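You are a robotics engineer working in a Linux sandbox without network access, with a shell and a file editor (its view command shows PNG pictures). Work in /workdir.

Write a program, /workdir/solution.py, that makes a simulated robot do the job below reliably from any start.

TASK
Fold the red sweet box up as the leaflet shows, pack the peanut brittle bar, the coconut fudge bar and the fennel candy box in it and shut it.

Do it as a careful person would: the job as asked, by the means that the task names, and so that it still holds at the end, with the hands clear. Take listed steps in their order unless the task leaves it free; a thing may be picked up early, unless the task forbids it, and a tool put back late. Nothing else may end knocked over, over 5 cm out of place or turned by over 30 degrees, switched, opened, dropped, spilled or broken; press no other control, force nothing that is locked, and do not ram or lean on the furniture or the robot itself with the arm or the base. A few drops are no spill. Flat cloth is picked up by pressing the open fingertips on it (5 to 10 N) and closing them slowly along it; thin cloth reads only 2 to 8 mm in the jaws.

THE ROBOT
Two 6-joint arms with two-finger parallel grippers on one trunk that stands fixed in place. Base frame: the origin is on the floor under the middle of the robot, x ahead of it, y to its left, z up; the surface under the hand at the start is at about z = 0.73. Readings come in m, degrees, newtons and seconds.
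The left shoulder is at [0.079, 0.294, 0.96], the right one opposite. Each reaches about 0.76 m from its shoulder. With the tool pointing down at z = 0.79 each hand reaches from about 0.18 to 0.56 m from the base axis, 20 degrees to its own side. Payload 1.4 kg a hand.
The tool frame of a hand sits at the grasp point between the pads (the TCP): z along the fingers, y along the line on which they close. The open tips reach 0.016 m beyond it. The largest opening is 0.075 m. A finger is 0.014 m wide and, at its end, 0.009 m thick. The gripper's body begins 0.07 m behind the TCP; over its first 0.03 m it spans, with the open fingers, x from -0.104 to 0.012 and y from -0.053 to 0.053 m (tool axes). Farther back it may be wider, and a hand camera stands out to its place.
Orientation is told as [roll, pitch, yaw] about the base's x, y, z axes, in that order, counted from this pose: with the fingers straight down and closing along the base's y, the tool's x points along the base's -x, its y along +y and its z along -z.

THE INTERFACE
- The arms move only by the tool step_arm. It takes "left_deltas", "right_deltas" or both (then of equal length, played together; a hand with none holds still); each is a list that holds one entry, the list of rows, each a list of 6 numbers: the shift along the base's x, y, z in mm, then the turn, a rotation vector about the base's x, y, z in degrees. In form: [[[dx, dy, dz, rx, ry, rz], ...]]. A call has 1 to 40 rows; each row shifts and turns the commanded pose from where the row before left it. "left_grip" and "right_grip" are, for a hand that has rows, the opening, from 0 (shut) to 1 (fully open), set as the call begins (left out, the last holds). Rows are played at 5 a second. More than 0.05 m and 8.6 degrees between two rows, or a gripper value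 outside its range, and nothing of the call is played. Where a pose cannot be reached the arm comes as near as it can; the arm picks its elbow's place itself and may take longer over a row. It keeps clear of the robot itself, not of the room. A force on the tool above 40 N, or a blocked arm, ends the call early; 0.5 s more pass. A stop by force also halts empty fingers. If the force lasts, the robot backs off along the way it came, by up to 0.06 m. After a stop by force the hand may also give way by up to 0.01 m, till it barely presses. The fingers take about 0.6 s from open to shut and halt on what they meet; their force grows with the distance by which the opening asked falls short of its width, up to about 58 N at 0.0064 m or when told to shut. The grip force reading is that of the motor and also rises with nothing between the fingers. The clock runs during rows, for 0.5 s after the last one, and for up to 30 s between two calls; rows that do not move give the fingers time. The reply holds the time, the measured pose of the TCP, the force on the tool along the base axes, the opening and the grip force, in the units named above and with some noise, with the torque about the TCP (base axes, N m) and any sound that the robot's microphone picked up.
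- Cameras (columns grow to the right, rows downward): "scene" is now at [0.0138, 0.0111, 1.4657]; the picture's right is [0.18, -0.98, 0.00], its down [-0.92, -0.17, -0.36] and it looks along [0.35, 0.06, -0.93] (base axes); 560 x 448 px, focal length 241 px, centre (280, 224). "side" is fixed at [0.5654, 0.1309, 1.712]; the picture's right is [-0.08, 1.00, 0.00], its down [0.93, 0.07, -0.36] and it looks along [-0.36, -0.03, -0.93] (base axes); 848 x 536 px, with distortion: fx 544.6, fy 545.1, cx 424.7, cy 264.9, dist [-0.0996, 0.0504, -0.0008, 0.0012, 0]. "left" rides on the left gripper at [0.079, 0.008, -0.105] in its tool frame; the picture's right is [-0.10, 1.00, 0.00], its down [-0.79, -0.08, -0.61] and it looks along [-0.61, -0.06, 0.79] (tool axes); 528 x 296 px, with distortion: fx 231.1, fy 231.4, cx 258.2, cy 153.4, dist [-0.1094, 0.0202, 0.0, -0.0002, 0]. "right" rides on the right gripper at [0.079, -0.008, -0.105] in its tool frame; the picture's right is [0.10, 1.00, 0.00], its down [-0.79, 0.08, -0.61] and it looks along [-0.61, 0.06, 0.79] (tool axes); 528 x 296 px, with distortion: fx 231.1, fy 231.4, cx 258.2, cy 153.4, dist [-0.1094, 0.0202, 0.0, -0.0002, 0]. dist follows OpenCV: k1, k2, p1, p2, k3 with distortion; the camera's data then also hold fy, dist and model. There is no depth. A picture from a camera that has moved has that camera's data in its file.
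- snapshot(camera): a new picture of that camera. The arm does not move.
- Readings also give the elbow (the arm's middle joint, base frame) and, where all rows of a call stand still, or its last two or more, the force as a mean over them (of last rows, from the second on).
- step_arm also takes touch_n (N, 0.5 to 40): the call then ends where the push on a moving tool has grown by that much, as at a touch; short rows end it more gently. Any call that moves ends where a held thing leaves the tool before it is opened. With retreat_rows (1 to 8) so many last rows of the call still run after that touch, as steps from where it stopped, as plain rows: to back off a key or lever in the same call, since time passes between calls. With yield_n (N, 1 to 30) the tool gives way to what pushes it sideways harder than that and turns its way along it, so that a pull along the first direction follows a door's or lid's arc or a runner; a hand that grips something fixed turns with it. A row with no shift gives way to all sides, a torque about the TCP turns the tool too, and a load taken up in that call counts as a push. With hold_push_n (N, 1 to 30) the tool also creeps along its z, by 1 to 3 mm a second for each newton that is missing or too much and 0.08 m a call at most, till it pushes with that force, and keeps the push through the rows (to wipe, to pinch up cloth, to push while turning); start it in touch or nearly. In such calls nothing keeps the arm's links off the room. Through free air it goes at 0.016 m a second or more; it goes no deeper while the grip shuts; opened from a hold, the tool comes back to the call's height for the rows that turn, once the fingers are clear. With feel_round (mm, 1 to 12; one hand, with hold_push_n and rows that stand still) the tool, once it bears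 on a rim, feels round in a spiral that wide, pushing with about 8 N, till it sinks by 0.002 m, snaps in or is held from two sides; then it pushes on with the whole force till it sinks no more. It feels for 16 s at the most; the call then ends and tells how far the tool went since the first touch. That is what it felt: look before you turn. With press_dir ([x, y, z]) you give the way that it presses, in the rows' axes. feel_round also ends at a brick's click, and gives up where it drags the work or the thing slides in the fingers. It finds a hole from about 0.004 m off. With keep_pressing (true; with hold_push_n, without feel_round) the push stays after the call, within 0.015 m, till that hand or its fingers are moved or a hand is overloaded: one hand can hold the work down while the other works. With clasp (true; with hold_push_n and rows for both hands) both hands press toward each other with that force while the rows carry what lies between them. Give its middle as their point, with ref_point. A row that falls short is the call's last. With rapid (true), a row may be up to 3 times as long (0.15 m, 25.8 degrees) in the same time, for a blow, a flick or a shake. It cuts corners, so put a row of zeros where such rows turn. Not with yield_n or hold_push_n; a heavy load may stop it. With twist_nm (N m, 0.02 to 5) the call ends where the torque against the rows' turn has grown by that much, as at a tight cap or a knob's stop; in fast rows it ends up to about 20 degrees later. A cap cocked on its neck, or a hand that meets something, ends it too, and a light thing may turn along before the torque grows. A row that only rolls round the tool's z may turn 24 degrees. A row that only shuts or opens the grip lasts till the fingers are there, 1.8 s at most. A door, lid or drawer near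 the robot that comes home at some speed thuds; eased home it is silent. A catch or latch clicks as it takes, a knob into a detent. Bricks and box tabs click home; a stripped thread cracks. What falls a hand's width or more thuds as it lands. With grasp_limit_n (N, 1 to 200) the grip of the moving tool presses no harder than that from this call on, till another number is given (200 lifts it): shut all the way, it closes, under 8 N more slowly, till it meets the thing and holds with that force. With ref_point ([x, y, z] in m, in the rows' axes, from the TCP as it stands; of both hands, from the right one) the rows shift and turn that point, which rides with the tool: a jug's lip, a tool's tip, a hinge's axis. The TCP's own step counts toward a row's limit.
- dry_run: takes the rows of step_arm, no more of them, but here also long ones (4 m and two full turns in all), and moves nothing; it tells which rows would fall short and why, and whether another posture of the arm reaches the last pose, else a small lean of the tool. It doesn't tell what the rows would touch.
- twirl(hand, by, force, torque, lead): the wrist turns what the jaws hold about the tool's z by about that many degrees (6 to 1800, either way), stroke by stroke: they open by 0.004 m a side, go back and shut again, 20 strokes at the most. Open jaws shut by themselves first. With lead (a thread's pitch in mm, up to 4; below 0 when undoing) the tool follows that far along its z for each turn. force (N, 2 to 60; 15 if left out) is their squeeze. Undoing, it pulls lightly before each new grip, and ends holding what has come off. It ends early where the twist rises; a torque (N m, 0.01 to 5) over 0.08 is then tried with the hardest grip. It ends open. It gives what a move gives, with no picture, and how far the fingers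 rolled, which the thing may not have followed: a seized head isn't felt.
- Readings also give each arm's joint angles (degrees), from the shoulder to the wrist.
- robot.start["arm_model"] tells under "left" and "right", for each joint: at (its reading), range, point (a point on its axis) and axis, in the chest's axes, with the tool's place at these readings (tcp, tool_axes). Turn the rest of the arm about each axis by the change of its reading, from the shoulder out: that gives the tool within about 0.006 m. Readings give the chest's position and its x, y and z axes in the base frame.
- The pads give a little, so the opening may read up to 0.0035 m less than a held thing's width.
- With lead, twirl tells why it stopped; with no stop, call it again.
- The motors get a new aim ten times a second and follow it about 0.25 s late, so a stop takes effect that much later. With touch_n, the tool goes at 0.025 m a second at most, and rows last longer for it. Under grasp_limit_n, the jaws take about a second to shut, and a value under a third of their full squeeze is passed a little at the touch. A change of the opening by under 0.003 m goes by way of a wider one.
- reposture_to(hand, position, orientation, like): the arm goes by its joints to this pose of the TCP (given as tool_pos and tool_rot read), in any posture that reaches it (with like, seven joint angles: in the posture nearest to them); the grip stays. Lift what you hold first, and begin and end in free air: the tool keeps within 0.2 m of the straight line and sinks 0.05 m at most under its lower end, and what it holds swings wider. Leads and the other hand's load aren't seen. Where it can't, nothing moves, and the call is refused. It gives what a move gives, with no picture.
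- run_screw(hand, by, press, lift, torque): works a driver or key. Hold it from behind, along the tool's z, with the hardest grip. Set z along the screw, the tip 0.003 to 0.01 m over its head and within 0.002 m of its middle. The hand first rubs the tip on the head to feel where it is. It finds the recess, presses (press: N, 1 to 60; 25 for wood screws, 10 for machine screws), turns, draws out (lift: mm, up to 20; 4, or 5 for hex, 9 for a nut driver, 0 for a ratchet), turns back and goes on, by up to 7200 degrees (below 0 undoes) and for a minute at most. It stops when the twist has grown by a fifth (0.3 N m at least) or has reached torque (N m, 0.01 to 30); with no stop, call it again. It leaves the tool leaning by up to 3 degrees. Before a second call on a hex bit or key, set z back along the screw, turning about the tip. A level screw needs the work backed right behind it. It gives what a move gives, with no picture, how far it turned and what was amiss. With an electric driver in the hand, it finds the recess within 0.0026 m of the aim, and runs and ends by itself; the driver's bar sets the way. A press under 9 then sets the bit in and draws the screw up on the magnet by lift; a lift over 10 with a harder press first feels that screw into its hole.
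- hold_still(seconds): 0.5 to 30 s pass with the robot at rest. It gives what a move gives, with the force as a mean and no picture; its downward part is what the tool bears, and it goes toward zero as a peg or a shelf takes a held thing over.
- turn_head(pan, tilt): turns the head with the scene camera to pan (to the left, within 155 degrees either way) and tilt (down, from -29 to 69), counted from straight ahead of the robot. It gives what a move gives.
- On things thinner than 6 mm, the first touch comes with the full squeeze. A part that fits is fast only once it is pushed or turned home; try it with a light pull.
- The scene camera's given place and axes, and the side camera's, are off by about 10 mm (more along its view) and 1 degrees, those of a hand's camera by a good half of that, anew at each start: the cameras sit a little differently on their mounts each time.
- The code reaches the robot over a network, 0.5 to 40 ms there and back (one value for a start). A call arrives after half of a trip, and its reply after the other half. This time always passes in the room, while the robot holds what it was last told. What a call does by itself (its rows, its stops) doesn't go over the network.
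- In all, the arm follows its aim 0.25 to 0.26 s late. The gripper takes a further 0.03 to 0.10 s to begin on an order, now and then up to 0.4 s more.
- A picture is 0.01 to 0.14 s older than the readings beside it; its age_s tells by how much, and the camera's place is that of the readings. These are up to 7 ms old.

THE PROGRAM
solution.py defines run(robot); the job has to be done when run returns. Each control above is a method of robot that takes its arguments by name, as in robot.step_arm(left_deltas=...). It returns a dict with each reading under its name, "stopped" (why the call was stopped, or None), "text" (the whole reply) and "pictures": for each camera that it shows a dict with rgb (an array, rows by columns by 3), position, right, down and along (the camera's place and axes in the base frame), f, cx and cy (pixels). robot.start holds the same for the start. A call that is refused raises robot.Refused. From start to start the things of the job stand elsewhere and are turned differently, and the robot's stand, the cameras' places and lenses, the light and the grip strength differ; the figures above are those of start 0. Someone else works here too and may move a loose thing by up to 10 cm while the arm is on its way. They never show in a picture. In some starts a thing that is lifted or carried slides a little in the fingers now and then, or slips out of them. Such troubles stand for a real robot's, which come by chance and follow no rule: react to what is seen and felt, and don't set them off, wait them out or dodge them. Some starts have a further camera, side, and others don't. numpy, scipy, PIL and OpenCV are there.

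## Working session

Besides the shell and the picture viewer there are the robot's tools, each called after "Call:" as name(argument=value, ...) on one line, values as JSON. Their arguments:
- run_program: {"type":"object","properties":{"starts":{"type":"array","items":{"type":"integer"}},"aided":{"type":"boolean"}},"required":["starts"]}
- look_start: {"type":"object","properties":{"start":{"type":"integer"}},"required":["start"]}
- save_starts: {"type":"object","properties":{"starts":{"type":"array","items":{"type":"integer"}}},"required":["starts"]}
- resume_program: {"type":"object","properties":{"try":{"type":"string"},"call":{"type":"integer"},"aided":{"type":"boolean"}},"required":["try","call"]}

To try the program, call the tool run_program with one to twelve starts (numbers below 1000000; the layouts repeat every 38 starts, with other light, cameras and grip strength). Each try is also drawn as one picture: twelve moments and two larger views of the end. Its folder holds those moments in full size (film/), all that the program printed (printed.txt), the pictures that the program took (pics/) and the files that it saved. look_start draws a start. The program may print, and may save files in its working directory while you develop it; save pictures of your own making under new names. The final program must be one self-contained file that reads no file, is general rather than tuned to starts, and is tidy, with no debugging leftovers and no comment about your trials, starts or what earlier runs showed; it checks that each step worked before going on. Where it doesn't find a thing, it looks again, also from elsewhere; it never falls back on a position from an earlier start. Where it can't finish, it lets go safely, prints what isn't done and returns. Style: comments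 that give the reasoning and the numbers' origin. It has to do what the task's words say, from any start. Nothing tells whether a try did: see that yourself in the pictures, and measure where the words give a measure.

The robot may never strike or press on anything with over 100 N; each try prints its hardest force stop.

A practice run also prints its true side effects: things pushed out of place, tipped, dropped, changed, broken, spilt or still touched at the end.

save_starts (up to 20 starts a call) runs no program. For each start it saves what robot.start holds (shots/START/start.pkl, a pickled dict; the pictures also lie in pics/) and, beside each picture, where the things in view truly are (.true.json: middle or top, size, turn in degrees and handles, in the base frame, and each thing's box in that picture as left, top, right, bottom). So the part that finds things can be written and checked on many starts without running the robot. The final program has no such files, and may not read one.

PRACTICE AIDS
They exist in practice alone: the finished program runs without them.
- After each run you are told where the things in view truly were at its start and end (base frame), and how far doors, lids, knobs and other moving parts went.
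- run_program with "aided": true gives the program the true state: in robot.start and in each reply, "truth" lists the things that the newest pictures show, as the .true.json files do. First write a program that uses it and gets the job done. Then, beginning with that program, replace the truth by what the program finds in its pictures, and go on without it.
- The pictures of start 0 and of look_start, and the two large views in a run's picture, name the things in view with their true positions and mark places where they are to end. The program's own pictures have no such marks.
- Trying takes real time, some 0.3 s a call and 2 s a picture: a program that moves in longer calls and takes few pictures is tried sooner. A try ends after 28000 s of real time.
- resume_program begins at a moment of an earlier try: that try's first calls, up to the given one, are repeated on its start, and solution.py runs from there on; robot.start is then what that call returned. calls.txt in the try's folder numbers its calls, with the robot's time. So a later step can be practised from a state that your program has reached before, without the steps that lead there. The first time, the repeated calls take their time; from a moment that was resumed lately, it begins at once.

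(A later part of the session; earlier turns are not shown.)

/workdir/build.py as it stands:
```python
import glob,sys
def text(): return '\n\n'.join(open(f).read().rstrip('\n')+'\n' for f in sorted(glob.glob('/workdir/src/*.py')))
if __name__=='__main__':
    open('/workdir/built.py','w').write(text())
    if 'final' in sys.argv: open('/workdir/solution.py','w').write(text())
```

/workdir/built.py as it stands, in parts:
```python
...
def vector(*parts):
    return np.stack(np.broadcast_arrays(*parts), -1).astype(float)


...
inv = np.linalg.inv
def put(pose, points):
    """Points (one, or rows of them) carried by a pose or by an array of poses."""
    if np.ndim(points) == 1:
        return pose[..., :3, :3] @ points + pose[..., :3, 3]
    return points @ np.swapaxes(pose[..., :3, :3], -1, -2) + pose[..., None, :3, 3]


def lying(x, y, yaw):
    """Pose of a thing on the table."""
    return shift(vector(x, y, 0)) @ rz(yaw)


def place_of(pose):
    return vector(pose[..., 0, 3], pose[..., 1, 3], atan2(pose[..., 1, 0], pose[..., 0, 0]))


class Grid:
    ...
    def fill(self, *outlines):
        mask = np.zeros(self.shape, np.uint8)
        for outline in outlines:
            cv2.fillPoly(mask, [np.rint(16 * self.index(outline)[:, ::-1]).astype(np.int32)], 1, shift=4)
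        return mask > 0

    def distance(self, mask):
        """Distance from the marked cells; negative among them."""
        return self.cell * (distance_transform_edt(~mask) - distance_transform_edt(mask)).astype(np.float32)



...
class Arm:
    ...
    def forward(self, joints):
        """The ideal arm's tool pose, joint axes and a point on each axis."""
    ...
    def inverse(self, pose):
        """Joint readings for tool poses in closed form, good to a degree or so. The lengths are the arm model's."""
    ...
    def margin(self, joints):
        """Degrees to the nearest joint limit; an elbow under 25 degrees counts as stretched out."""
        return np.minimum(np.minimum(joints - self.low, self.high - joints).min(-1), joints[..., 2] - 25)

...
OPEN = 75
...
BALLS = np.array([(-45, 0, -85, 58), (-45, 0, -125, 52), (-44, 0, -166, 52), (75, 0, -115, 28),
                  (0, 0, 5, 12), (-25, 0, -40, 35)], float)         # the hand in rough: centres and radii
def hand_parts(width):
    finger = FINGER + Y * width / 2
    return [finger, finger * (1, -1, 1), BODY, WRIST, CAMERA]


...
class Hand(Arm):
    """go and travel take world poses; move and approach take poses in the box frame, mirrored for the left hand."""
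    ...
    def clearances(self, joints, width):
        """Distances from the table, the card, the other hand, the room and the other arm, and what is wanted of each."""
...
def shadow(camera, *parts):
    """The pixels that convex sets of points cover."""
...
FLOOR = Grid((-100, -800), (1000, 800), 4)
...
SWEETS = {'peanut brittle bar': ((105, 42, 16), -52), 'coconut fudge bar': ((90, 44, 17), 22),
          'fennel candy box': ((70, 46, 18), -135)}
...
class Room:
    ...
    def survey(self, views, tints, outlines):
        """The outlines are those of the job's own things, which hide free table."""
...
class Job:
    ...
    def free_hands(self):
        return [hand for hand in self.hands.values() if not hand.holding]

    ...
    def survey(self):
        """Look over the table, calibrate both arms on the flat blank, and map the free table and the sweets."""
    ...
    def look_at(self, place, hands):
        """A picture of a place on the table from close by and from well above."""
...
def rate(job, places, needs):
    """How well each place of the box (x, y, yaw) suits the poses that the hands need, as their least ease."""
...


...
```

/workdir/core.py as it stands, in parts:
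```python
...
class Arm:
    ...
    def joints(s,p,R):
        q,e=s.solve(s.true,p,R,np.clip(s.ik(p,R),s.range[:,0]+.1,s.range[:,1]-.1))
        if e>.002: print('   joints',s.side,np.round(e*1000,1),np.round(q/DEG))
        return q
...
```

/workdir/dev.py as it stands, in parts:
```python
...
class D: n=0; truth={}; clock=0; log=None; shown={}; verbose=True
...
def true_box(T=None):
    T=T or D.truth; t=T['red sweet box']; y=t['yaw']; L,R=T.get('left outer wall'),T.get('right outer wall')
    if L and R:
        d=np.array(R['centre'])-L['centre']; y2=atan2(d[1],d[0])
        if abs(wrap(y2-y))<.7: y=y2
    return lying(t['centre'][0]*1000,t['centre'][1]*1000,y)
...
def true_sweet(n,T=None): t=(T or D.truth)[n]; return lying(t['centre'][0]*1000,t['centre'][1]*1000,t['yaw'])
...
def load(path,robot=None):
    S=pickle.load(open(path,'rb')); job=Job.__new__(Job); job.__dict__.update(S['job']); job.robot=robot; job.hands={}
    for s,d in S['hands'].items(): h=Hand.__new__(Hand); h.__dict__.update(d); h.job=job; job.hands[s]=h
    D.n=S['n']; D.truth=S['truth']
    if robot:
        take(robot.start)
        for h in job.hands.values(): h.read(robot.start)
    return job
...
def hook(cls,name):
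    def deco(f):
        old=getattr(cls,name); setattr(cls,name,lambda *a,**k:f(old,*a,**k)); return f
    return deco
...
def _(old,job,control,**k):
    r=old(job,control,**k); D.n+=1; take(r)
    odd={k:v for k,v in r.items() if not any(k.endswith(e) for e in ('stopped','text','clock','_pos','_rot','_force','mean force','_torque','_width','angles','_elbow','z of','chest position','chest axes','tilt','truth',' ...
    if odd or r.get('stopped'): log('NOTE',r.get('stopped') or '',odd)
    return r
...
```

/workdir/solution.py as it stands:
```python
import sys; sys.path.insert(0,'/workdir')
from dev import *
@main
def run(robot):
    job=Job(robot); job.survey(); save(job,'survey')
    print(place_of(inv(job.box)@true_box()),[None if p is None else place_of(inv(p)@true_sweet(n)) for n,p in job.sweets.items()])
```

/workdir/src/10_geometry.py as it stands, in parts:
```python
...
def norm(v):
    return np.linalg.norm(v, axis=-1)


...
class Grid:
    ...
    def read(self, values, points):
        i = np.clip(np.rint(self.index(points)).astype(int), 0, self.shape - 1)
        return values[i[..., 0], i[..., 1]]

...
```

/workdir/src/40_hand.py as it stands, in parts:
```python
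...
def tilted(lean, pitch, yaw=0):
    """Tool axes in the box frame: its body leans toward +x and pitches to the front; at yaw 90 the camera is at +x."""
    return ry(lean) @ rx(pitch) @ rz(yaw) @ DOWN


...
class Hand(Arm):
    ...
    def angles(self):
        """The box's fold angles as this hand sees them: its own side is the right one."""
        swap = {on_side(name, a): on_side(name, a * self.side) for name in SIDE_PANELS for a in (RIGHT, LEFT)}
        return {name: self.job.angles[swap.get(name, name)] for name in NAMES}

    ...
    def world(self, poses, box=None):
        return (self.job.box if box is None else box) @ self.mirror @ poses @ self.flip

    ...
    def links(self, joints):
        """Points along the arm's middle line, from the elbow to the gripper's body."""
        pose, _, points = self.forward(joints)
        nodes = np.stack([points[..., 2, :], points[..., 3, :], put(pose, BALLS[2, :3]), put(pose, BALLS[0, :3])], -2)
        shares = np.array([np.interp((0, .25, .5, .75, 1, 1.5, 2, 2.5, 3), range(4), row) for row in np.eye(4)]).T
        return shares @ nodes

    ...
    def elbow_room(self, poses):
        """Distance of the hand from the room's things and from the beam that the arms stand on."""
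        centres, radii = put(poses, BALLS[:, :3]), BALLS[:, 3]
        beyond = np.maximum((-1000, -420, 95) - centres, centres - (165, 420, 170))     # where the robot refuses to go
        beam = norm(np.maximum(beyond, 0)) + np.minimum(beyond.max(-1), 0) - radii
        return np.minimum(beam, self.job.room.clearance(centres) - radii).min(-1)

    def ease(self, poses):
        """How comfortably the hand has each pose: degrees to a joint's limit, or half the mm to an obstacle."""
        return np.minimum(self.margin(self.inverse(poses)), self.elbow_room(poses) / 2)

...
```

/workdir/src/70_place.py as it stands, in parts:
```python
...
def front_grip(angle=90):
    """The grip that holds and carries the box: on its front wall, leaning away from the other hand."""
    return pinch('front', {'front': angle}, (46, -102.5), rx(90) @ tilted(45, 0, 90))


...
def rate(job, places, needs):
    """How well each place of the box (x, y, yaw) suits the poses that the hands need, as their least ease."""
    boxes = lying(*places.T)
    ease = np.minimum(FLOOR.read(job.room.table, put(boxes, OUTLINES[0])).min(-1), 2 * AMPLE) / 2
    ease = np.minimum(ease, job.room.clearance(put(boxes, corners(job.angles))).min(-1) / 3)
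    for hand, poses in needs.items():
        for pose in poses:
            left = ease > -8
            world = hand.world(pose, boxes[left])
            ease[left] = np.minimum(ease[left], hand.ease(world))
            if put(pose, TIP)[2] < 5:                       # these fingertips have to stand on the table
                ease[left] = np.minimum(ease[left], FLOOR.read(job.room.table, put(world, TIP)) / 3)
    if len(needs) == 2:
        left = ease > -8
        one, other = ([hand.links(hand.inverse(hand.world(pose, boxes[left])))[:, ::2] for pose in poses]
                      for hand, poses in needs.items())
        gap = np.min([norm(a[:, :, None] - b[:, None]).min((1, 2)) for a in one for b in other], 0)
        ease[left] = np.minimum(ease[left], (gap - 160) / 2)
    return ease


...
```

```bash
            raise Trouble('neither hand can carry the box')
        hold(hand)
        carry(hand, way_to(job, way[count - 1]), 5)


def arrange(job, poses, sides=(RIGHT, LEFT), held=False):
    """Put the box where one hand can take these poses, with the other holding it if need be. Returns that hand."""
    hands = [job.hands[side] for side in sides]
    place, needs = best_place(job, [{hand: poses} | ({hand.other: [front_grip()]} if held else {}) for hand in hands])
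    hand = next(iter(needs))
    make_way(job, lying(*way_to(job, place).T), needs)
    bring(job, place)
    if held:
        hold(hand.other)
        hand.other.move(force=8)
    else:
        job.let_go()
    job.look()
    hand.clear_way()
    return hand


# ---- The flat blank offers nothing to grip, so a fingertip on the table shoves its edge.

GYRATION = 150              # friction resists the blank's turning as if it all acted this far from its middle


def list_shoves():
    """For pushes square to the blank's straight edges: the fingertip's spot, its direction, and the blank's motions."""
    outside = np.min(OUTSIDE, 0)
    points, normals = (values[EDGE_IS_CUT][::3] for values in (EDGE_POINTS * (1, 1, 0), EDGE_NORMALS))
    tangents = np.cross(normals, Z)
    good = np.all([SHEET.read(outside, points + 17 * normals) > 14]
                  + [np.abs(SHEET.read(outside, points + along * tangents)) < 2 for along in (-12, 12)], 0)
    for point, normal in zip(points[good], normals[good]):
        for direction in put(rz([-12, 0, 12]), -normal):
            turning = np.cross(point - MIDDLE, direction)[2] / GYRATION ** 2 + 1e-6
            pivot = twist(Z, MIDDLE + np.cross(Z, direction) / turning)
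            for length in (15, 30, 50, 75, 110):
                yield point + 8 * normal, direction, screw(pivot, np.linspace(0, length, 8) * turning / DEG)


def shove_poses(hand, places, directions):
    """Poses for a fingertip at the places, and their ease. Tilted into its push, a fingertip rides over the card."""
    away = (places - hand.pivots[0]) * (1, 1, 0)
    tilt = np.clip((norm(away).max(-1) - 420) / 4.5, 0, np.where(dot(unit(away[:, 0]), directions) < .2, 30, 6))
    poses = np.array([hand.upright(places + Z * 5 * sin(tilt)[:, None, None], tilt[:, None], yaw) for yaw in (0, 70, -70)])
    ease = np.minimum(hand.ease(poses[:, :, ::4]), FLOOR.read(hand.job.room.table, places[:, ::4]) / 3).min(-1)
    best = np.minimum(ease, 8).argmax(0), np.arange(len(places))
    return poses[best], ease[best]


def shove(job, goals):
    """One push toward the nearest of the goal places, chosen by looking two pushes ahead."""
    def coordinates(boxes):
        return np.concatenate([put(boxes, MIDDLE)[..., :2], GYRATION * boxes[..., :2, 0]], -1)

    tree = cKDTree(coordinates(lying(*goals.T)))
    spots, directions, motions = map(np.array, zip(*list_shoves()))
    boxes = job.box @ motions
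    ways = dot(boxes[..., :3, :3], spots[:, None, None]) + boxes[..., :3, 3]
    directions = directions @ job.box[:3, :3].T
    ways = np.concatenate([ways[:, :1] - 9 * directions[:, None], ways], 1)
    plans = {hand: shove_poses(hand, ways, directions) for hand in job.hands.values()}
    ease = np.max([ease for _, ease in plans.values()], 0)
    room = job.room.clearance(put(boxes[:, ::7], corners({}))).min(-1)
    table = FLOOR.read(job.room.table, put(boxes[:, ::7], MIDDLE))
    allowed = np.flatnonzero((ease > 4) & (room[:, 1] >= np.minimum(room[:, 0], 30))
                             & (table[:, 1] >= np.minimum(table[:, 0], 70)))
    if not len(allowed):
        raise Trouble('the blank cannot be shoved')
    left = tree.query(coordinates(boxes[allowed, -1]))[0]
    costs = {}
    for i, distance in sorted(zip(allowed, left), key=lambda option: option[1])[:120]:
        next_spots = put(boxes[i, -1], spots)
        near = np.min([norm(next_spots - hand.pivots[0] * (1, 1, 0)) for hand in plans], 0) < 460
        near &= (next_spots[:, 0] > 250) & (FLOOR.read(job.room.table, next_spots) > 20)
        then = tree.query(coordinates(boxes[i, -1] @ motions[near, -1]))[0].min(initial=np.inf)
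        costs[i] = min(distance, then + 15) + .3 * distance + .03 * norm(ways[i, -1] - ways[i, 0])
    i = min(costs, key=costs.get)
    hand = max(plans, key=lambda hand: plans[hand][1][i])
    poses = plans[hand][0][i]
    if make_way(job, boxes[i], {}, ways[i]):
        return
    hand.clear_way()
    hand.travel(moved(poses[0], 30 * Z), 0)
    job.fresh = False
    hand.go(moved(poses[0], 2 * Z), step=10)
    hand.go(poses[0], force=.3)             # pressed any harder, the fingertip sticks to the table
    hand.go(poses[1:], step=12)
    job.box = boxes[i, -1]
    hand.go(moved(poses[-1], 35 * Z - 5 * directions[i]), force=0, step=12)


def lay_out(job, poses):
    """The hand that can take these poses at the flat blank; if neither can, None, after a shove toward a better place."""
    choices = [{hand: poses} for hand in job.hands.values()]
    places = np.vstack([place_of(job.box), PLACES])
    scores = np.array([rate(job, places, needs) for needs in choices])
    if scores[:, 0].max() < min(scores.max() - 4, 5):
        return shove(job, places[scores.max(0) > min(scores.max() - 1.5, 10)])
    needs = choices[scores[:, 0].argmax()]
    if not make_way(job, job.box[None], needs):
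        hand = next(iter(needs))
        hand.clear_way()
        return hand
E
cat > src/75_sweets.py <<'E'
# ---------------------------------------------------------------------------------------------------- the sweets

def list_grasps():
    """Grasps across a sweet's width in its own frame, and what each costs: upright and square is best."""
    lean, roll, yaw, flip = (values.ravel() for values in np.meshgrid(np.arange(-50, 51, 5), [0, -7, 7, -14, 14],
                                                                      [0, -12, 12, -24, 24], [90, -90]))
    poses = at((0, 0, 0), rz(yaw) @ rx(roll) @ ry(lean) @ rz(flip) @ DOWN)
    lift = 2.5 - put(poses, np.vstack(hand_parts(45)))[..., 2].min(-1)
    return moved(poses, np.outer(lift, Z))[lift < 13], (np.abs(lean) + 3 * np.abs(roll) + 2 * np.abs(yaw))[lift < 13]


GRASPS, GRASP_COSTS = list_grasps()


def opening(name):
    return SWEETS[name][0][1] + 22


def choose_grasp(job, name, hands, goal=None):
    """The cheapest grasp that a hand reaches, if given also with the sweet at the goal: (cost, hand, grasp), or None."""
    options, pose = [], job.sweets[name]
    fingers = put(pose @ GRASPS, np.vstack(hand_parts(opening(name))[:2])[::3])
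    gaps = [sweet_distance(other, place, fingers).min(-1) for other, place in job.sweets.items() if other != name]
    costs = GRASP_COSTS + 8 * np.maximum(4 - np.min(gaps, 0), 0)
    for hand in hands:
        ease = np.min([hand.ease(moved(end @ GRASPS, up * Z)) for end in (pose, pose if goal is None else goal)
                       for up in (0, 50)], 0)
        cost = np.where(ease > 2, costs + 3 * np.maximum(AMPLE - ease, 0), np.inf)
        options.append((cost.min(), hand, GRASPS[cost.argmin()]))
    best = min(options, key=lambda option: option[0])
    return best if np.isfinite(best[0]) else None


def held(hand, name):
    return 10 < hand.width < opening(name) - 6


def transfer(hand, name, grasp, goal, height):
    """Pick a sweet up and lay it down at the goal, coming from that height."""
    job = hand.job
    hand.clear_way()
    hand.travel(moved(job.sweets[name] @ grasp, 70 * Z), OPEN)
    # Loose things get moved about, so the last look comes just before the hand goes down.
    found = find_sweet(name, [hand.snap()], job.tints)
    if found and norm(found[0][1][:3, 3] - job.sweets[name][:3, 3]) > 12:
        raise Trouble(f'the {name} has moved')
    pose = job.sweets[name] @ grasp
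    hand.go(moved(pose, 25 * Z), grip=opening(name))
    hand.go(pose, step=10)
    hand.go(grip=0, squeeze=18, wait=6)
    hand.go(moved(pose, 45 * Z), step=15)
    if not held(hand, name):
        raise Trouble(f'the jaws missed the {name}')
    hand.load = put(inv(grasp), solid(name))
    try:
        hand.travel(moved(goal @ grasp, height * Z))
        if held(hand, name):
            hand.go(moved(goal @ grasp, 15 * Z), step=20)
            hand.go(goal @ grasp, step=8)
    except Trouble:
        if held(hand, name):                # it is laid back, not dropped
            hand.travel(moved(pose, 45 * Z))
            hand.go(pose, step=10)
        raise
    if not held(hand, name):
        raise Trouble(f'the {name} slipped out')
    job.sweets[name], hand.load = goal, np.zeros((0, 3))
    hand.go(grip=opening(name) - 4, wait=3)
    hand.go(moved(hand.aim, (height + 20) * Z), step=20)


def set_aside(job, name):
    """Lay a sweet where the box will not come and where it is easy to pick up again."""
    job.let_go()
    job.spot(name)
    choice = choose_grasp(job, name, job.hands.values())
    if choice is None:
        raise Trouble(f'the {name} is out of reach')
    _, hand, grasp = choice
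    goals = lying(*np.mgrid[180:520:20, -520:521:20, 0:360:30].reshape(3, -1))
    places = goals[:, :3, 3]
    busy = [put(job.box, MIDDLE), vector(420, 120 * hand.side, 0)]      # the box is worked on toward the other side
    scores = [np.min([norm(places - centre) for centre in busy], 0) / 4 - 85,
              FLOOR.read(np.minimum(job.room.table, job.room.free), places) - 85,
              4 * hand.ease(goals @ grasp) - 40, 400 - norm(places - hand.pivots[0] * (1, 1, 0)),
              2 * job.card_distance(places) - 120]
    scores += [norm(places - pose[:3, 3]) - 120 for other, pose in job.sweets.items() if other != name]
    best = (np.minimum(scores, 0).sum(0) - norm(places - job.sweets[name][:3, 3]) / 100).argmax()
    transfer(hand, name, grasp, goals[best], 50)


def make_way(job, boxes, needs, spots=np.zeros((0, 3))):
    """Set aside the sweets that the box would meet on its way, or the hands at its end. Tells whether there were any."""
    poses = frames(job.angles)[EDGE_PANELS]
    points = [spots, put(boxes, dot(poses[:, :3, :3], EDGE_POINTS[:, None]) + poses[:, :3, 3])]
    points += [hand.points(hand.world(np.array(poses), boxes[-1]), OPEN) for hand, poses in needs.items()]
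    points = np.vstack([part.reshape(-1, 3) for part in points])
    in_the_way = [name for name, pose in job.sweets.items()
                  if name not in job.packed and sweet_distance(name, pose, points).min() < 18]
    for name in in_the_way:
        set_aside(job, name)
        job.fresh = False
    return bool(in_the_way)


def in_box(job, name):
    return (np.abs(put(inv(job.box), job.sweets[name][:3, 3])[:2]) < (80, 52)).all()


def pack(job, name):
    """Stack a sweet in the middle of the box, where neither the wings nor the flap come down."""
    goal = shift(vector(0, -4, CARD + sum(SWEETS[other][0][2] for other in job.packed) + 1))
    upright = [moved(goal @ GRASPS[GRASP_COSTS.argmin()], up * Z) for up in (0, 90)]
    side = LEFT if job.sweets[name][1, 3] > -100 else RIGHT
    hand = arrange(job, upright, [side])
    job.spot(name)
    if not in_box(job, name):
        choices = [(choose_grasp(job, name, [hand], job.box @ goal @ rz(turn)), turn) for turn in (0, 180)]
        # Leaning by more than 20 degrees, the hand would not fit between the walls.
        choices = [(*choice, turn) for choice, turn in choices if choice and choice[2][2, 2] < -cos(21)]
        if not choices:
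            return set_aside(job, name)
        _, _, grasp, turn = min(choices, key=lambda choice: choice[0])
        job.fresh = False
        transfer(hand, name, grasp, job.box @ goal @ rz(turn), 85)
    job.packed.append(name)
E
cat > src/80_fold.py <<'E'
# ---------------------------------------------------------------------------------------------------- folding

# A crease springs back to about 0.6 x (the greatest angle that it has had - 11), a little less after a short hold.
# So whatever has to stand upright by itself is folded to 150 or more and held there.

FINE_FINGER = finger_points(2)
CORNER = np.array([6, 0, 16.])      # the edge of the fingertips that is lowest when the hand leans toward its camera


def touch(name, angles, spot, turn, width=0):
    """The pose with these axes in which a fingertip over a spot of a panel just touches its outside.

    With open jaws, it is the finger at +y that touches.
    """
    pose = panel(name, angles)
    point = fingertip(width)
    fingers = FINE_FINGER + Y * width / 2 if width else np.vstack([FINE_FINGER, FINE_FINGER * (1, -1, 1)])
    flat = (fingers - point) @ turn[:3, :3].T @ pose[:3, :3] + (*spot, 0)
    over = SHEET.read(OUTSIDE[NAMES.index(name)], flat) <= 0
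    return at(put(pose, np.array([*spot, -flat[over, 2].max()])), turn, point)


def fingertip(width):
    return TIP + Y * (width / 2 + 4.5) if width else TIP


def keyed(keys, value):
    """Interpolate in a table whose first column rises."""
    first, *others = np.transpose(keys)
    return [np.interp(value, first, column) for column in others]


class Straddle:
    """Lifts a panel that lies flat. One finger stands against its edge, the other presses on its crease; they squeeze
    the panel between them and tilt it up about the crease. It then stays high enough for a finger to get under it."""

    def __init__(self, edge, out, turn, tilt):
        self.edge, self.out, self.turn, self.tilt = np.array([*edge, 0.]), out, turn, tilt
        self.sign = np.sign(turn[:3, 1] @ out)              # which finger is the outer one
        self.outer = np.array([5, self.sign * OPEN / 2, 16])

    def leaning(self, angle):
        return screw(twist(np.cross(self.out, Z)), angle) @ self.turn

    def inner(self, width):
        return np.array([5, -self.sign * (width / 2 + 9), 16])

    def poses(self):
        first = at(self.edge + 4 * self.out, self.leaning(-6), self.outer)
        return [first, moved(first, 30 * Z), at(self.edge - 68 * self.out, self.leaning(self.tilt), self.inner(55))]

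    def play(self, hand):
        first, out = self.poses()[0], self.out
        hand.approach(moved(first, 30 * Z), OPEN)
        hand.job.fresh = False
        hand.move(moved(first, np.outer([8, 2], Z)), step=6)
        hand.move(first, force=.5, point=self.outer)
        hand.move(moved(first, -5 * out), force=-.5 * (Z + out), point=self.outer, step=3)
        hand.move(at(self.edge - out, self.leaning(-2.5), self.outer), force=14, point=(5, -10 * self.sign, 16))
        hand.move(grip=0, squeeze=9, wait=5)
        if hand.width < 55:                                 # the outer finger slid over the edge
            hand.move(backed(hand.there(), 8), force=0, grip=OPEN, step=8)
            hand.move(backed(hand.there(), 40), step=20)
            return False
        inner = self.inner(hand.width)
        foot = put(hand.here(), inner) * (1, 1, 0) + CARD * Z
        hand.move(at(foot, self.leaning(-2.5), inner), force=18, point=inner, grip=0, squeeze=17)
        tilts = np.r_[0, np.linspace(4, self.tilt, 8)]
        hand.move(at(foot + np.outer(tilts, out) / 10, self.leaning(tilts), inner))
        lifted = hand.width > 48
        if lifted:
            hand.job.wait(2)
        foot += 8 * out
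        hand.move(at(foot + 6 * Z, self.leaning(self.tilt), inner), force=0, grip=OPEN, step=8)
        hand.move(at(foot + np.outer([8, 8, 50], Z), self.leaning([self.tilt - 15, 10, 0]), inner))
        return lifted


def scoop_poses(grip, angle, length, reach):
    """The way into the pinch grip(angle, reach) of a panel at this angle, the lower finger passing under its edge."""
    aim = max(angle, 45)
    pose = grip(aim, reach + 4)
    below = -pose[:3, 1] * np.sign(pose[2, 1])
    first = moved(pose, below * max(length * sin(aim - angle) - 18, 0))
    return [backed(first, 45), first, pose, grip(aim, reach)]


def scoop(hand, poses):
    hand.approach(poses[0], 50)
    hand.job.fresh = False
    hand.move(poses[1], step=12)
    hand.move(*poses[2:], grip=18, step=4)
    shut_jaws(hand)


def shut_jaws(hand):
    hand.move(grip=0, wait=3)
    if not .8 < hand.width < 6:
        raise Trouble('the jaws missed the card')


def bend(hand, pose_at, start, end, force):
    """Follow pose_at from one set of angles to another."""
    count = 1 + int(np.abs(np.subtract(end, start)).max() / 5)
    hand.move(*[pose_at(*np.atleast_1d(angles)) for angles in ramp(start, end, count)], force=force, turn=6, step=12)


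def release(hand, width, distance):
    hand.move(grip=width, wait=2)
    hand.move(backed(hand.there(), distance))


def overfold(hand, grip, start):
    """Fold a long wall over and bring it back upright. The table bears the push, so the box needs no holding."""
    bend(hand, lambda angle: grip(angle), start, 90, 5)
    reach = put(hand.here(), TIP)[2] - CARD / 2             # how deep the jaws really hold
    if hand.other.holding:
        hand.other.retreat()                                # the lid is about to swing over that hand
        hand.other.park()
    place, _ = best_place(hand.job, [{hand: [grip(angle) for angle in (90, 120, 156)]}])
    carry(hand, way_to(hand.job, place, 1 + int(4 * effort(hand.job, place))), 5)
    bend(hand, lambda angle: grip(angle, reach), 90, 156, 5)
    hand.job.wait(12)
    bend(hand, lambda angle: grip(angle, reach), 156, 88, 0)
    release(hand, 24, 50)


# ---- leaflet step 2: the front and back walls

def front_pinch(angle, reach=44):
    return pinch('front', {'front': angle}, (-35, -59 - reach), rx(90) @ tilted(15, 0, 90))


def back_pinch(angle, reach=39):
    """The back wall is taken by its ear, which is bent a little to keep the hand off the table."""
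    angles = {'back': angle, 'back ear': np.interp(angle, (110, 150), (0, -12))}
    return pinch('back ear', angles, (127, 59 + reach), rx(-90) @ tilted(22, 0, -90))


def fold_front(job):
    angle = job.angles['front']
    lift = Straddle((job.rng.uniform(18, 26), -59 - 65 * cos(angle)), -Y, rz(5) @ tilted(15, 0, 90), 48)
    way_in = scoop_poses(front_pinch, max(angle, 18), 67, 44)
    poses = way_in + [front_pinch(90)]
    hand = lay_out(job, poses + lift.poses() * (angle < 18)) if angle < 60 else arrange(job, poses)
    if hand and angle < 18:
        if lift.play(hand):
            hand.expect({'front': 24})
    elif hand:
        scoop(hand, scoop_poses(front_pinch, job.angles['front'], 67, 44))
        hand.expect({'front': 87})
        overfold(hand, front_pinch, max(angle, 45))


def fold_back(job):
    def lift(angle):
        """The back wall's only free edge is that of its ear, in the notch beside the lid's wing."""
        return Straddle((117, 59 + 61 * cos(angle)), Y, rz(-10.7) @ tilted(10, 0, 90), 48)

    angle = job.angles['back']
    poses = scoop_poses(back_pinch, max(angle, 18), 57, 39) + [back_pinch(90)] + lift(angle).poses() * (angle < 18)
    hand = arrange(job, poses, held=angle < 60)
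    angle = job.angles['back']
    if angle < 18:
        if lift(angle).play(hand):
            hand.expect({'back': angle + 8 if angle > 10 else 16})
    else:
        scoop(hand, scoop_poses(back_pinch, angle, 57, 39))
        hand.expect({'back': 87, 'lid': 0})
        overfold(hand, back_pinch, max(angle, 45))


# ---- step 3: the ears

# The hand's lean, pitch and yaw at each angle of the ear: it keeps clear of the other panels.
EAR_KEYS = {'back': [(-15, 50, 0, 15), (10, 50, 0, 15), (35, 50, 20, 15), (60, 50, 30, 15), (85, 40, 38, 15),
                     (110, 20, 38, 15), (130, 3, 38, 12), (175, 0, 38, 0)],
            'front': [(-15, 30, 0, -55), (10, 30, 0, -55), (60, 12, 3, -55), (110, 20, 10, -55), (175, 20, 0, -55)]}


def fold_ear(job, side, wall):
    """A fingertip sweeps the ear round. It pushes low and far out, or the wall would lean instead."""
    name, end = wall + ' ear', 1 if wall == 'back' else -1

    def pose_at(angle):
        return touch(name, {wall: job.angles[wall], name: angle}, (137, 75 * end), tilted(*keyed(EAR_KEYS[wall], angle)))

    hand = arrange(job, [pose_at(angle) for angle in (-15, 35, 60, 85, 110, 152)], [side], held=True)
    start = min(hand.angles[name] - 15, 60)
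    hand.approach(moved(pose_at(start), (45, 0, 35)), 0)
    hand.expect({name: 92})
    hand.move(pose_at(start), step=15)
    for angle in ramp(start, 152, 5):
        poses = [pose_at(part) for part in ramp(angle - (152 - start) / 5, angle, 3)]
        hand.move(*poses, force=-1.6 * vector(sin(angle), end * cos(angle), 0))
    job.wait(4)
    hand.move(*[pose_at(angle) for angle in ramp(152, 110, 4)], force=0)
    hand.move(pose_at(85), moved(pose_at(70), [(0, 0, 0), (20, 0, 5), (60, 0, 30)]))


def straighten_back(job, side):
    """Pull the back wall upright by its folded ear: leaning, it lifts the ear into the way of the side wall."""
    def pose_at(wall, ear):
        return at(put(panel('back ear', {'back': wall, 'back ear': ear}), vector(130, 101, CARD / 2)), tilted(0, 40))

    hand = arrange(job, [pose_at(80, 90), pose_at(93, 88)], [side], held=True)
    start = hand.angles['back'], hand.angles['back ear']
    hand.approach(moved(pose_at(*start), 35 * Z), 24)
    hand.expect({'back': 87, 'back ear': 88})
    hand.move(pose_at(*start), step=12)
    hand.move(grip=0, squeeze=15, wait=4)
    bend(hand, pose_at, start, (93, 88), 3)
    hand.move(pose_at(88, 88), force=0)
    hand.move(grip=24, wait=2)
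    hand.move(moved(hand.there(), (0, -10, 40)))


# ---- steps 4 and 5: the double side walls

def side_angles(outer, top, inner):
    return {'outer': outer, 'top': top, 'inner': inner}


def side_pinch(total, reach=40, outer=0):
    rest = (total - outer) / 2
    return pinch('inner', side_angles(outer, rest, rest), (165.1 + reach, 0), tilted(90, 0) @ rx(30) @ rx(0))


def top_pinch(outer, top, depth=160):
    """So deep a pinch that the jaws hold the narrow top strip, and its outer crease bends."""
    return pinch('top', side_angles(outer, top, 0), (depth, -8), tilted(90, 22), CORNER)


def crease_side(job, side):
    """Raise the outer wall, and fold the top crease: it is stiffer than the inner one and would stay flat in the roll."""
    def lift(total):
        return Straddle((165 + 63.4 * cos(total), job.rng.uniform(-20, -10)), X, rz(-5) @ tilted(0, 25), 44)

    def measure():
        return [job.angles[on_side(name, side)] for name in ('outer', 'top', 'inner')]

    poses = scoop_poses(side_pinch, 15, 66, 40) + [side_pinch(104, outer=92), top_pinch(50, 0), top_pinch(10, 95)]
    hand = arrange(job, poses + lift(0).poses(), [side], held=True)
    outer, total = measure()[0], sum(measure())
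    if total < 13:
        if lift(total).play(hand):
            hand.expect({'inner': 25})
        return
    scoop(hand, scoop_poses(lambda angle, reach: side_pinch(angle, reach, outer), total, 66, 40))
    hand.expect(side_angles(50, 40, 11))

    def pose_at(outer, total):
        return side_pinch(total, outer=outer)

    bend(hand, pose_at, (outer, max(total, 45)), (92, 104), -X)
    job.wait(3)
    bend(hand, pose_at, (92, 104), (50, 70), 0)
    hand.move(grip=30, wait=2)
    hand.move(top_pinch(47, 14, 200), top_pinch(47, 10, 175), top_pinch(47, 8), step=10)
    hand.move(top_pinch(47, 3), grip=10)
    shut_jaws(hand)
    last = 47, 3
    for angles, push, seconds in (((35, 35), 4, 0), ((10, 95), 6, 6), ((60, 45), 0, 0), ((91, 15), -2, 6), ((55, 50), 0, 0)):
        bend(hand, top_pinch, last, angles, push * vector(sin(angles[0]), 0, -cos(angles[0])))
        last = angles
        if seconds:
            job.wait(seconds)
    hand.move(grip=34, wait=2)
    hand.move(moved(backed(hand.there(), 80), [(-8, 0, 0), (70, 0, 10)]))


def cage(outer, top, inner):
    """The pose and opening with one fingertip on the outer wall and one on the inner wall, over the top."""
    angles = side_angles(outer, top, inner)
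    low = put(panel('outer', angles), vector(122.3, -8, 0))
    highs = put(panel('inner', angles), vector(165.1 + np.arange(15, 40), -8, 0))
    high = highs[np.abs(norm(highs - low) - 72).argmin()]
    width = min(norm(high - low), 72)
    lean = min(atan2(high[2] - low[2], low[0] - high[0]), 70)
    return at(high, tilted(lean, 25), CORNER + Y * width / 2), width


def astride(height, width=9):
    """The jaws upright astride the double wall, the outer pad on its outside."""
    return at((94.8, -8, height), tilted(0, 25), CORNER - Y * width / 2)


def roll_side(job, side):
    """The jaws roll the inner wall over the ears, squeeze the two walls together and press the tabs into their slots."""
    poses = [cage(50, 43, 13)[0], cage(90, 43, 13)[0], cage(91, 77, 62)[0], astride(22)]
    hand = arrange(job, poses + [backed(poses[0], 57)], [side], held=True)
    outer, top, inner = (hand.angles[name] for name in ('outer', 'top', 'inner'))
    start = backed(cage(outer, top + 3, inner + 2)[0], 12)
    hand.approach(backed(start, 45), 72)
    hand.expect(side_angles(90, 83, 97))
    hand.move(start, step=15)
    for part, push in zip(np.split(ramp(outer, 90, 8), 2), (3, 6)):
        poses, widths = zip(*[cage(angle, top + 3, inner + 2) for angle in part])
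        hand.move(*poses, force=-push * X, point=CORNER - Y * 36, step=8, turn=4)
    for total, angle, push in ((170, 62, 6), (190, 70, 5), (210, 74, 4), (230, 77, 3)):
        if total > 90 + top + inner or total == 230:
            pose, width = cage(91, angle, total - 91 - angle)
            hand.move(pose, grip=width, force=vector(-push, 0, -2), point=CORNER - Y * width / 2, step=6, turn=4)
    # The tabs drag on the floor for the last degrees, which takes the full squeeze, low down.
    hand.move(astride(22, 34), grip=34, force=vector(-2, 0, -4), step=4, wait=2)
    hand.move(astride(22, 22), grip=22, force=-2 * X, wait=2)
    heard = hand.move(astride(22), grip=0, force=0, wait=5).get('heard', '')
    if hand.width < 12:
        # A hard squeeze holds the inner wall up by friction; under a light one it can be pushed down.
        heard += hand.move(grip=0, squeeze=14, wait=4).get('heard', '')
        for height, push in ((22, 12), (21, 18), (19, 22)):
            if 'click' not in heard:
                heard += hand.move(astride(height), force=push, step=2, wait=2).get('heard', '')
    hand.move(force=0)
    hand.move(grip=30, wait=3)
    hand.move(backed(hand.there(), 75), step=15)


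def fold_side(job, side):
    angles = job.hands[side].angles
    ears = [wall for wall in ('front', 'back') if angles[wall + ' ear'] < 70]
    if ears:
        fold_ear(job, side, ears[0])
    elif angles['outer'] < 30 or angles['top'] + angles['inner'] < 35:
        crease_side(job, side)
    elif angles['back'] < 84 and job.rng.random() < .7:
        straighten_back(job, side)
    else:
        roll_side(job, side)


def side_locked(job, side):
    """A side wall that is not locked springs open, so one that stands rolled up with the hands clear is locked."""
    angles = job.hands[side].angles
    if angles['outer'] > 85 and angles['outer'] + angles['top'] + angles['inner'] > 262 and side not in job.locked:
        job.locked.append(side)
    return side in job.locked


# ---- steps 6 and 7: wings, flap and lid

def fold_wing(job, side):
    """One finger sweeps the wing round from behind; the jaws then squeeze it flat on the lid."""
    def turn():
        return rx(job.angles['back'] - 90) @ tilted(62, 0, 90)

    def pose_at(angle):
        # At first the push bends the lid forward with the wing.
        angles = {'back': job.angles['back'] + 4 * max(cos(angle), 0), 'lid': 8 * cos(max(angle, 0)), 'wing': angle}
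        return touch('wing', angles, (128, 181), turn(), 55)

    def squeezing():
        return at(put(panel('lid', {'back': job.angles['back']}), vector(42, 181, 5)), turn())

    poses = [moved(backed(pose_at(-30), 40), 30 * X), pose_at(-30), pose_at(50), pose_at(135), squeezing()]
    hand = arrange(job, poses, [side], held=True)
    start = min(hand.angles['wing'] - 30, 20)
    hand.approach(moved(backed(pose_at(start), 40), 30 * X), 55)
    hand.expect({'wing': 100})
    hand.move(pose_at(start), step=15)
    push = 4
    for end in (20, 50, 90, 135):
        direction = -vector(sin(end), cos(end), 0)
        hand.move(*map(pose_at, ramp(start, end, 4)), force=push * direction, point=fingertip(55), step=12)
        start, push = end, hand.insist(fingertip(55), direction)
    hand.move(squeezing(), force=0, grip=0, wait=4)
    job.wait(4)
    hand.move(grip=60, wait=2)
    hand.move(moved(hand.there(), (75, -10, 0)), step=15)
    hand.move(backed(hand.there(), 40))


def fold_flap(job):
    def pose_at(lid, flap):
        return pinch('flap', {'back': job.angles['back'], 'lid': lid, 'flap': flap}, (0, 271.5), rx(-90) @ tilted(35, 0, 90))

    hand = arrange(job, [moved(backed(pose_at(0, 0), 40), 25 * Z), pose_at(0, 0), pose_at(-6, 88)] + shutting_poses())
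    start = job.angles['lid'], job.angles['flap']
    hand.approach(moved(backed(pose_at(*start), 40), 25 * Z), 40)
    hand.expect({'flap': 47, 'lid': 0})
    hand.move(backed(pose_at(*start), 30), pose_at(*start), step=15)
    shut_jaws(hand)
    hand.move(force=6)
    bend(hand, pose_at, start, (-6, 88), 6)
    job.wait(3)
    bend(hand, pose_at, (-6, 88), (0, 48), 0)
    release(hand, 34, 55)


def on_flap(back, lid, flap, reach):
    return put(panel('flap', {'back': back, 'lid': lid, 'flap': flap}), vector(0, 238.5 + reach, 0))


def roof(lid, reach, pitch):
    """The pose and opening with the fingertips on the roof that the lid makes with the flap, folded to 114."""
    front, across, top = on_flap(90, lid, 114, reach), vector(0, cos(pitch), sin(pitch)), panel('lid', {'back': 90, 'lid': lid})
    width = (top[:3, 3] - front) @ top[:3, 2] / (across @ top[:3, 2])
    return at(front + across * width / 2, rx(pitch) @ tilted(35, 0, 90), CORNER), width


def shutting_poses():
    first = at(on_flap(90, 0, 47, 33), tilted(35, 0, 90), CORNER + 27 * Y)
    return [moved(first, 50 * Z), first, roof(36, 42, 0)[0], roof(66, 39, 14)[0], pressing_pose(10)]


def pressing_pose(y):
    return at((0, y, 68), tilted(35, 0, 90), CORNER - Y * OPEN / 2)


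def tuck_lid(job):
    """One finger bends the flap under the lid, and the two keep it so while they lower the lid. So the flap's tip
    comes down inside the front wall; then the rear finger presses the lid home."""
    hand = arrange(job, shutting_poses())
    back, lid, flap = (job.angles[name] for name in ('back', 'lid', 'flap'))

    def pose_at(more, flap, width, reach=33):
        return at(on_flap(back, lid + more, flap, reach), tilted(35, 0, 90), CORNER + Y * width / 2)

    hand.approach(moved(pose_at(0, flap, 54), (0, -1, 53)), 54)
    hand.expect({'lid': 90, 'flap': 88})
    hand.move(moved(pose_at(0, flap, 54), (0, 4, 8)), step=15)
    hand.move(pose_at(2, max(flap, 65), 54), pose_at(6, 92, 54), force=5, point=CORNER + 27 * Y, step=10)
    hand.move(pose_at(8, 97, 40, 38), grip=40, wait=1)
    pose, width = roof(lid + 12, 42, 0)
    hand.move(pose, force=vector(0, 2.5, -6), point=CORNER, step=6, wait=3)
    for angle, reach, pitch in ((25, 42, 0), (36, 42, 0), (46, 42, 5), (56, 41, 10), (66, 39, 14)):
        if angle > lid + 16:
            pose, width = roof(angle, reach, pitch)
            hand.move(pose, grip=width, force=vector(0, 1.5, -6), point=CORNER, step=8)
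    for _ in range(5):
        short = put(hand.here(), CORNER + Y * width / 2)[2] - 72       # lower, the flap is well inside the front wall
        if short < 2:
            break
        hand.move(moved(hand.there(), -min(short + 2, 8) * Z), step=4)
    rear, open_rear = CORNER - Y * hand.width / 2, CORNER - Y * OPEN / 2
    spot = put(hand.here(), rear)
    hand.move(at(spot, rx(4) @ tilted(35, 0, 90), rear), force=4, point=open_rear, step=4)
    hand.move(at(spot, tilted(35, 0, 90), open_rear), grip=OPEN, step=4)
    press_home(hand, spot[1] - 6)


def press_home(hand, y):
    hand.move(pressing_pose(y), force=7, point=CORNER - Y * OPEN / 2, step=5)
    hand.insist(CORNER - Y * OPEN / 2, -Z, 12)
    hand.job.wait(8)
    hand.move(force=0)
    hand.move(moved(hand.there(), (0, -5, 70)), step=15)


def shut_lid(job):
    if job.angles['lid'] < 62:
        return tuck_lid(job)
    hand = arrange(job, [pressing_pose(-10), moved(pressing_pose(-10), 60 * Z)])
    hand.approach(moved(pressing_pose(-10), 60 * Z), OPEN)
    hand.expect({'lid': 90, 'flap': 88})
    press_home(hand, -10)
E
sed -i 's/tilted(90, 0) @ rx(30) @ rx(0))/tilted(90, 30))/' src/80_fold.py
cat > src/90_run.py <<'E'
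# ---------------------------------------------------------------------------------------------------- the job

def stages(job):
    """The job in the leaflet's order: what to reach, how to tell that it is reached, the step, and how often to try it."""
    def past(name, angle, side=RIGHT):
        return lambda: job.angles[on_side(name, side)] > angle

    yield 'raise the front wall', past('front', 80), partial(fold_front, job), 24
    yield 'raise the back wall', past('back', 83), partial(fold_back, job), 10
    for side, wall in ((RIGHT, 'front'), (RIGHT, 'back'), (LEFT, 'back'), (LEFT, 'front')):
        yield f'fold in the {wall} ears', past(wall + ' ear', 75, side), partial(fold_ear, job, side, wall), 5
    for side in (LEFT, RIGHT):
        yield 'lock the side walls', partial(side_locked, job, side), partial(fold_side, job, side), 16
    for name in SWEETS:
        yield f'pack the {name}', partial(job.packed.__contains__, name), partial(pack, job, name), 8
    for side in (RIGHT, LEFT):
        yield "fold in the lid's wings", past('wing', 88, side), partial(fold_wing, job, side), 5
    yield 'fold the tuck flap', past('flap', 35), partial(fold_flap, job), 5
    yield 'shut the lid', past('lid', 86), partial(shut_lid, job), 6


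def persist(job, reached, step, tries):
    """Look, and take the step again, until its aim is reached. Tells whether it was."""
    for attempt in range(tries + 1):
        try:
            if job.tints:
                job.look()
            if reached():
                return True
            if attempt < tries:
                step()
        except Trouble as trouble:
            print('trouble:', trouble)
            job.recover()
    return False


def run(robot):
    job = Job(robot)
    todo = [('find the blank and the sweets', lambda: job.fresh, job.survey, 3), *stages(job)]
    while todo and persist(job, *todo[0][1:]):
        todo.pop(0)
    job.recover()
    print('Not done: ' + ', '.join(dict.fromkeys(stage[0] for stage in todo)) if todo else 'The box is packed and shut.')
E
sed -i 's/^import cv2$/from functools import partial\n\nimport cv2/' src/10_geometry.py; python3 build.py; python3 -c "import built"
```

```text
(no output)
```

```bash
cd /workdir; sed -i "s/'truth','pictures','so far'/'truth','pictures','so far','taken'/" dev.py; cat > fake.py <<'E'
"""Kinematic smoke test: python3 fake.py survey_dir [x y dir]"""
import sys; sys.path.insert(0,'/workdir')
import built as B, pickle, glob, time, collections
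from built import *
import dev
from dev import hook,D
D.verbose=False
np.set_printoptions(precision=0,suppress=True,linewidth=200)
job=dev.load(glob.glob(sys.argv[1]+'/st/*survey.pkl')[0]); G=job.box@inv(dev.true_box())
job.changed={}; job.fresh=True; job.locked=[]; job.packed=[]
for n in SWEETS:
    if job.sweets[n] is None: job.sweets[n]=G@dev.true_sweet(n)
if len(sys.argv)>4: x,y,d=map(float,sys.argv[2:5]); job.box=lying(x,y,d-90)
v=pickle.load(open(sorted(glob.glob(sys.argv[1]+'/views/*.pkl'))[0],'rb'))
for h in job.hands.values(): h.blind=v.border|shadow(h.mount,*hand_parts(OPEN)[:3])
if '088' in sys.argv[1]:
    job.room.free=np.maximum(job.room.free,FLOOR.distance(~FLOOR.fill(vector([150,620,620,150],[-300,-300,480,480],0))) if 0 else -FLOOR.distance(FLOOR.fill(vector([0,560,560,0],[-300,-300,480,480],0)))); job.room.table=np.maximum(job.room.table,-FLOOR.distance(FLOOR.fill(vector([170,560,560,170],[-300,-300,480,480],0))))
class S: t=0; pics=0; worst=collections.defaultdict(lambda:np.full(6,99.))
def who():
    f=sys._getframe(2); names=[]
    while f: names.append(f.f_code.co_name); f=f.f_back
    return [n for n in names if n not in ('move','go','_','<lambda>','call','approach','bend','<module>','persist')]
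def call(job,control,**k):
    if control=='hold_still': S.t+=k['seconds']
    if control=='step_arm':
        for h in job.hands.values():
            if h.name+'_deltas' in k:
                S.t+=.5+.2*len(k[h.name+'_deltas'][0]); h.joints=h.planned; h.reported=h.forward(h.joints)[0]; w=who()
                if h.name+'_grip' in k:
                    h.width=75*k[h.name+'_grip']
                    if h.width==0: h.width={'play':66,'shut_jaws':2.3,'hold':2.3,'transfer':42,'roll_side':9}.get(w[0],0)
                c=h.clearances(h.joints[None],h.width)[0][0]; key=w[0]+' '+h.name[0]; S.worst[key]=np.minimum(S.worst[key],np.r_[c,h.margin(h.joints)])
    return {'stopped':None,'heard':'click'}
Job.call=call
def snap(h): S.pics+=1; return None
Hand.snap=snap
class F: pass
def track(job,views): f=F(); f.box=job.box; f.angles=job.angles; return f
Job.track=track
Job.spot=lambda job,name: job.look_at(job.sweets[name][:3,3],job.free_hands())
B.find_sweet=lambda *a:[]
@hook(Job,'expect')
def _(old,job,a):
    if a.get('back')==16: a['back']=20
    old(job,a)
def traced(name):
    f=getattr(B,name)
    def g(*a,**k):
        r=f(*a,**k)
        if name=='best_place': print('      place',r[0]+(0,0,90),[h.name for h in r[1]],rate(job,r[0][None],r[1]).round(1))
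        if name=='shove': print('      shoved to',place_of(job.box)+(0,0,90))
        if name=='transfer': print('      moved',a[1],place_of(a[3]))
        return r
    setattr(B,name,g)
for n in ('best_place','shove','transfer'): traced(n)
for what,*rest in stages(job):
    t=time.process_time(); ok=persist(job,*rest); print(what,ok,'sim',round(S.t),'pics',S.pics,'cpu',round(time.process_time()-t,1))
    if not ok: break
if '-w' in sys.argv:
    for k,v in S.worst.items(): print(k,v)
E
python3 fake.py runs/088_start3 -w 2>&1 | tail -90
```

```text
      shoved to [ 394. -154.  -47.]
      shoved to [ 389. -121.  -60.]
      place [ 315. -120.   36.] ['left'] [12.]
raise the front wall True sim 121 pics 8 cpu 13.3
      place [ 330. -100.  -24.] ['right', 'left'] [6.]
      moved peanut brittle bar [260. 280.   0.]
trouble: neither hand can carry the box
      place [ 330. -100.  -24.] ['right', 'left'] [6.]
trouble: neither hand can carry the box
      place [ 330. -100.  -24.] ['right', 'left'] [6.]
trouble: neither hand can carry the box
      place [ 330. -100.  -24.] ['right', 'left'] [6.]
trouble: neither hand can carry the box
      place [ 330. -100.  -24.] ['right', 'left'] [6.]
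trouble: neither hand can carry the box
      place [ 330. -100.  -24.] ['right', 'left'] [6.]
trouble: neither hand can carry the box
      place [ 330. -100.  -24.] ['right', 'left'] [6.]
trouble: neither hand can carry the box
      place [ 330. -100.  -24.] ['right', 'left'] [6.]
trouble: neither hand can carry the box
      place [ 330. -100.  -24.] ['right', 'left'] [6.]
trouble: neither hand can carry the box
      place [ 330. -100.  -24.] ['right', 'left'] [6.]
trouble: neither hand can carry the box
raise the back wall False sim 188 pics 30 cpu 25.3
travel l [37. 29. 60. 13. 99. 19.]
travel r [27. 27. 51. 24. 38.  5.]
shove r [-4. -1. 60. 20. 99.  7.]
play r [-4. -1. 60. 41. 99. 37.]
scoop l [ 6. -1. 60. 31. 99. 28.]
shut_jaws l [24.  4. 60. 35. 99. 28.]
overfold l [ 1. -1. 39. 27. 24. 12.]
carry l [42. 39. 40. 31. 26. 17.]
release l [43. 10. 30. 27. 21. 15.]
transfer l [-0. 39. 60. 13. 99. 21.]
```

```bash
cd /workdir; python3 - <<'E'
p='src/70_place.py'; s=open(p).read()
s=s.replace('''    if len(needs) == 2:
''','''    if len(needs) == 1 and job.angles['front'] > 60:        # some hand has to be able to fetch the box from there
        left = ease > -8
        ease[left] = np.minimum(ease[left], np.max([hand.ease(hand.world(front_grip(), boxes[left]))
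                                                    for hand in job.hands.values()], 0))
    if len(needs) == 2:
''')
open(p,'w').write(s)
E
python3 build.py; python3 fake.py runs/088_start3 -w 2>&1 | uniq | head -120
```

```text
      shoved to [ 394. -154.  -47.]
      shoved to [ 389. -121.  -60.]
      place [300. -60.  30.] ['left'] [10.]
raise the front wall True sim 119 pics 8 cpu 17.4
      place [330. -80. -24.] ['right', 'left'] [6.]
      moved peanut brittle bar [240. 320.   0.]
      moved fennel candy box [280. 440. 120.]
      place [ 285. -100.  -24.] ['right', 'left'] [12.]
      place [ 300. -100.   18.] ['right'] [12.]
raise the back wall True sim 311 pics 24 cpu 16.2
      place [ 345. -100.   18.] ['right', 'left'] [12.]
fold in the front ears True sim 378 pics 30 cpu 5.1
      place [ 300. -100.   24.] ['right', 'left'] [-9.]
trouble: the right arm cannot reach
      place [ 300. -100.   24.] ['right', 'left'] [-9.]
trouble: the right arm cannot reach
      place [ 300. -100.   24.] ['right', 'left'] [-9.]
trouble: the right arm cannot reach
      place [ 300. -100.   24.] ['right', 'left'] [-9.]
trouble: the right arm cannot reach
      place [ 300. -100.   24.] ['right', 'left'] [-9.]
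trouble: the right arm cannot reach
fold in the back ears False sim 572 pics 52 cpu 27.7
travel l [ 37.  27.  60. -40.  29.  18.]
travel r [27.  9. 47. 21. 27.  2.]
shove r [-4. -1. 60. 20. 99.  7.]
play r [-4. -1. 58. 14.  1. 21.]
scoop l [ 6. -1. 60. 31. 99. 28.]
shut_jaws l [24.  4. 60. 35. 99. 28.]
overfold l [ 2. -1. 60. 14. 88. 20.]
carry l [40. -1. 60. 19. 89. 50.]
release l [43. 10. 60. 14. 85. 46.]
transfer l [-0. -1. 60. 13. 99. 21.]
hold r [39. -1. 60. 47. 99. 12.]
carry r [37. -0. 60.  5. 99. 10.]
retreat r [41. -1. 60.  5. 99.  5.]
hold l [ 38.  -1.  60. -18.  99.  40.]
arrange l [ 37.  -1.  60. -19.  99.  40.]
scoop r [ 2. -1. 60. 66. 99. 22.]
shut_jaws r [20.  5. 60. 72. 99. 22.]
overfold r [14. -1. 60. 29. 99. 13.]
retreat l [ 41.  -1.  47. -18.  47.  39.]
release r [38.  2. 60. 99. 99. 34.]
fold_ear r [13. -1. 34. 69. 54. 51.]
```

```bash
cd /workdir; cat > t39.py <<'E'
from dev import *
np.set_printoptions(precision=0)
job=load(glob.glob('runs/088_start3/st/*survey.pkl')[0]); R,L=job.hands[1],job.hands[-1]
def pose_at(angle,wall='back',end=1): return touch(wall+' ear', {wall: 87, wall+' ear': angle}, (137, 75 * end), tilted(*keyed(EAR_KEYS[wall], angle)))
for place in ((410,-110,-2),(380,-100,20),(330,-80,-24),(285,-100,-24),(345,-100,18)):
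    box=lying(place[0],place[1],place[2]-90); P=R.world(np.array([pose_at(a) for a in (-15, 35, 60, 85, 110, 152)]),box); H=L.world(front_grip(),box)
    a,b=R.links(R.inverse(P)),L.links(L.inverse(H))
    print(place,R.margin(R.inverse(P)),R.elbow_room(P),norm(a[:,:,None]-b).min((1,2)),'hold',L.margin(L.inverse(H)).round(),L.elbow_room(H).round(),put(H,BALLS[:,:3]).round()[[0,2,3]].tolist())
E
python3 t39.py
```

```text
(410, -110, -2) [33. 38. 41. 29. 31. 45.] [ 79.  80.  99.  95.  90. 107.] [344. 316. 293. 250. 193. 133.] hold 58.0 39.0 [[354.0, -22.0, 148.0], [356.0, 36.0, 205.0], [358.0, 84.0, 85.0]]
(380, -100, 20) [-48.  35.  33.  43.  38.  42.] [124. 125. 110. 130. 113. 107.] [268. 317. 295. 252. 195. 135.] hold 49.0 15.0 [[295.0, -40.0, 148.0], [275.0, 15.0, 205.0], [259.0, 60.0, 85.0]]
(330, -80, -24) [ 39.   8. -14.  -4.  13.  37.] [ 49.   2. -17. -29.  -1.  16.] [343. 315. 292. 248. 190. 133.] hold 48.0 5.0 [[311.0, 22.0, 148.0], [335.0, 75.0, 205.0], [354.0, 119.0, 85.0]]
(285, -100, -24) [ 34.   1. -47. -63.   3.  27.] [  5. -23. -62. -65. -37.  -9.] [344. 315. 292. 198. 189. 131.] hold 50.0 0.0 [[266.0, 2.0, 148.0], [290.0, 55.0, 205.0], [309.0, 99.0, 85.0]]
(345, -100, 18) [11. 35. 33. 34. 28. 33.] [127. 107. 108.  91.  74.  69.] [304. 317. 295. 252. 195. 134.] hold 44.0 9.0 [[262.0, -37.0, 148.0], [245.0, 18.0, 205.0], [230.0, 64.0, 85.0]]
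```

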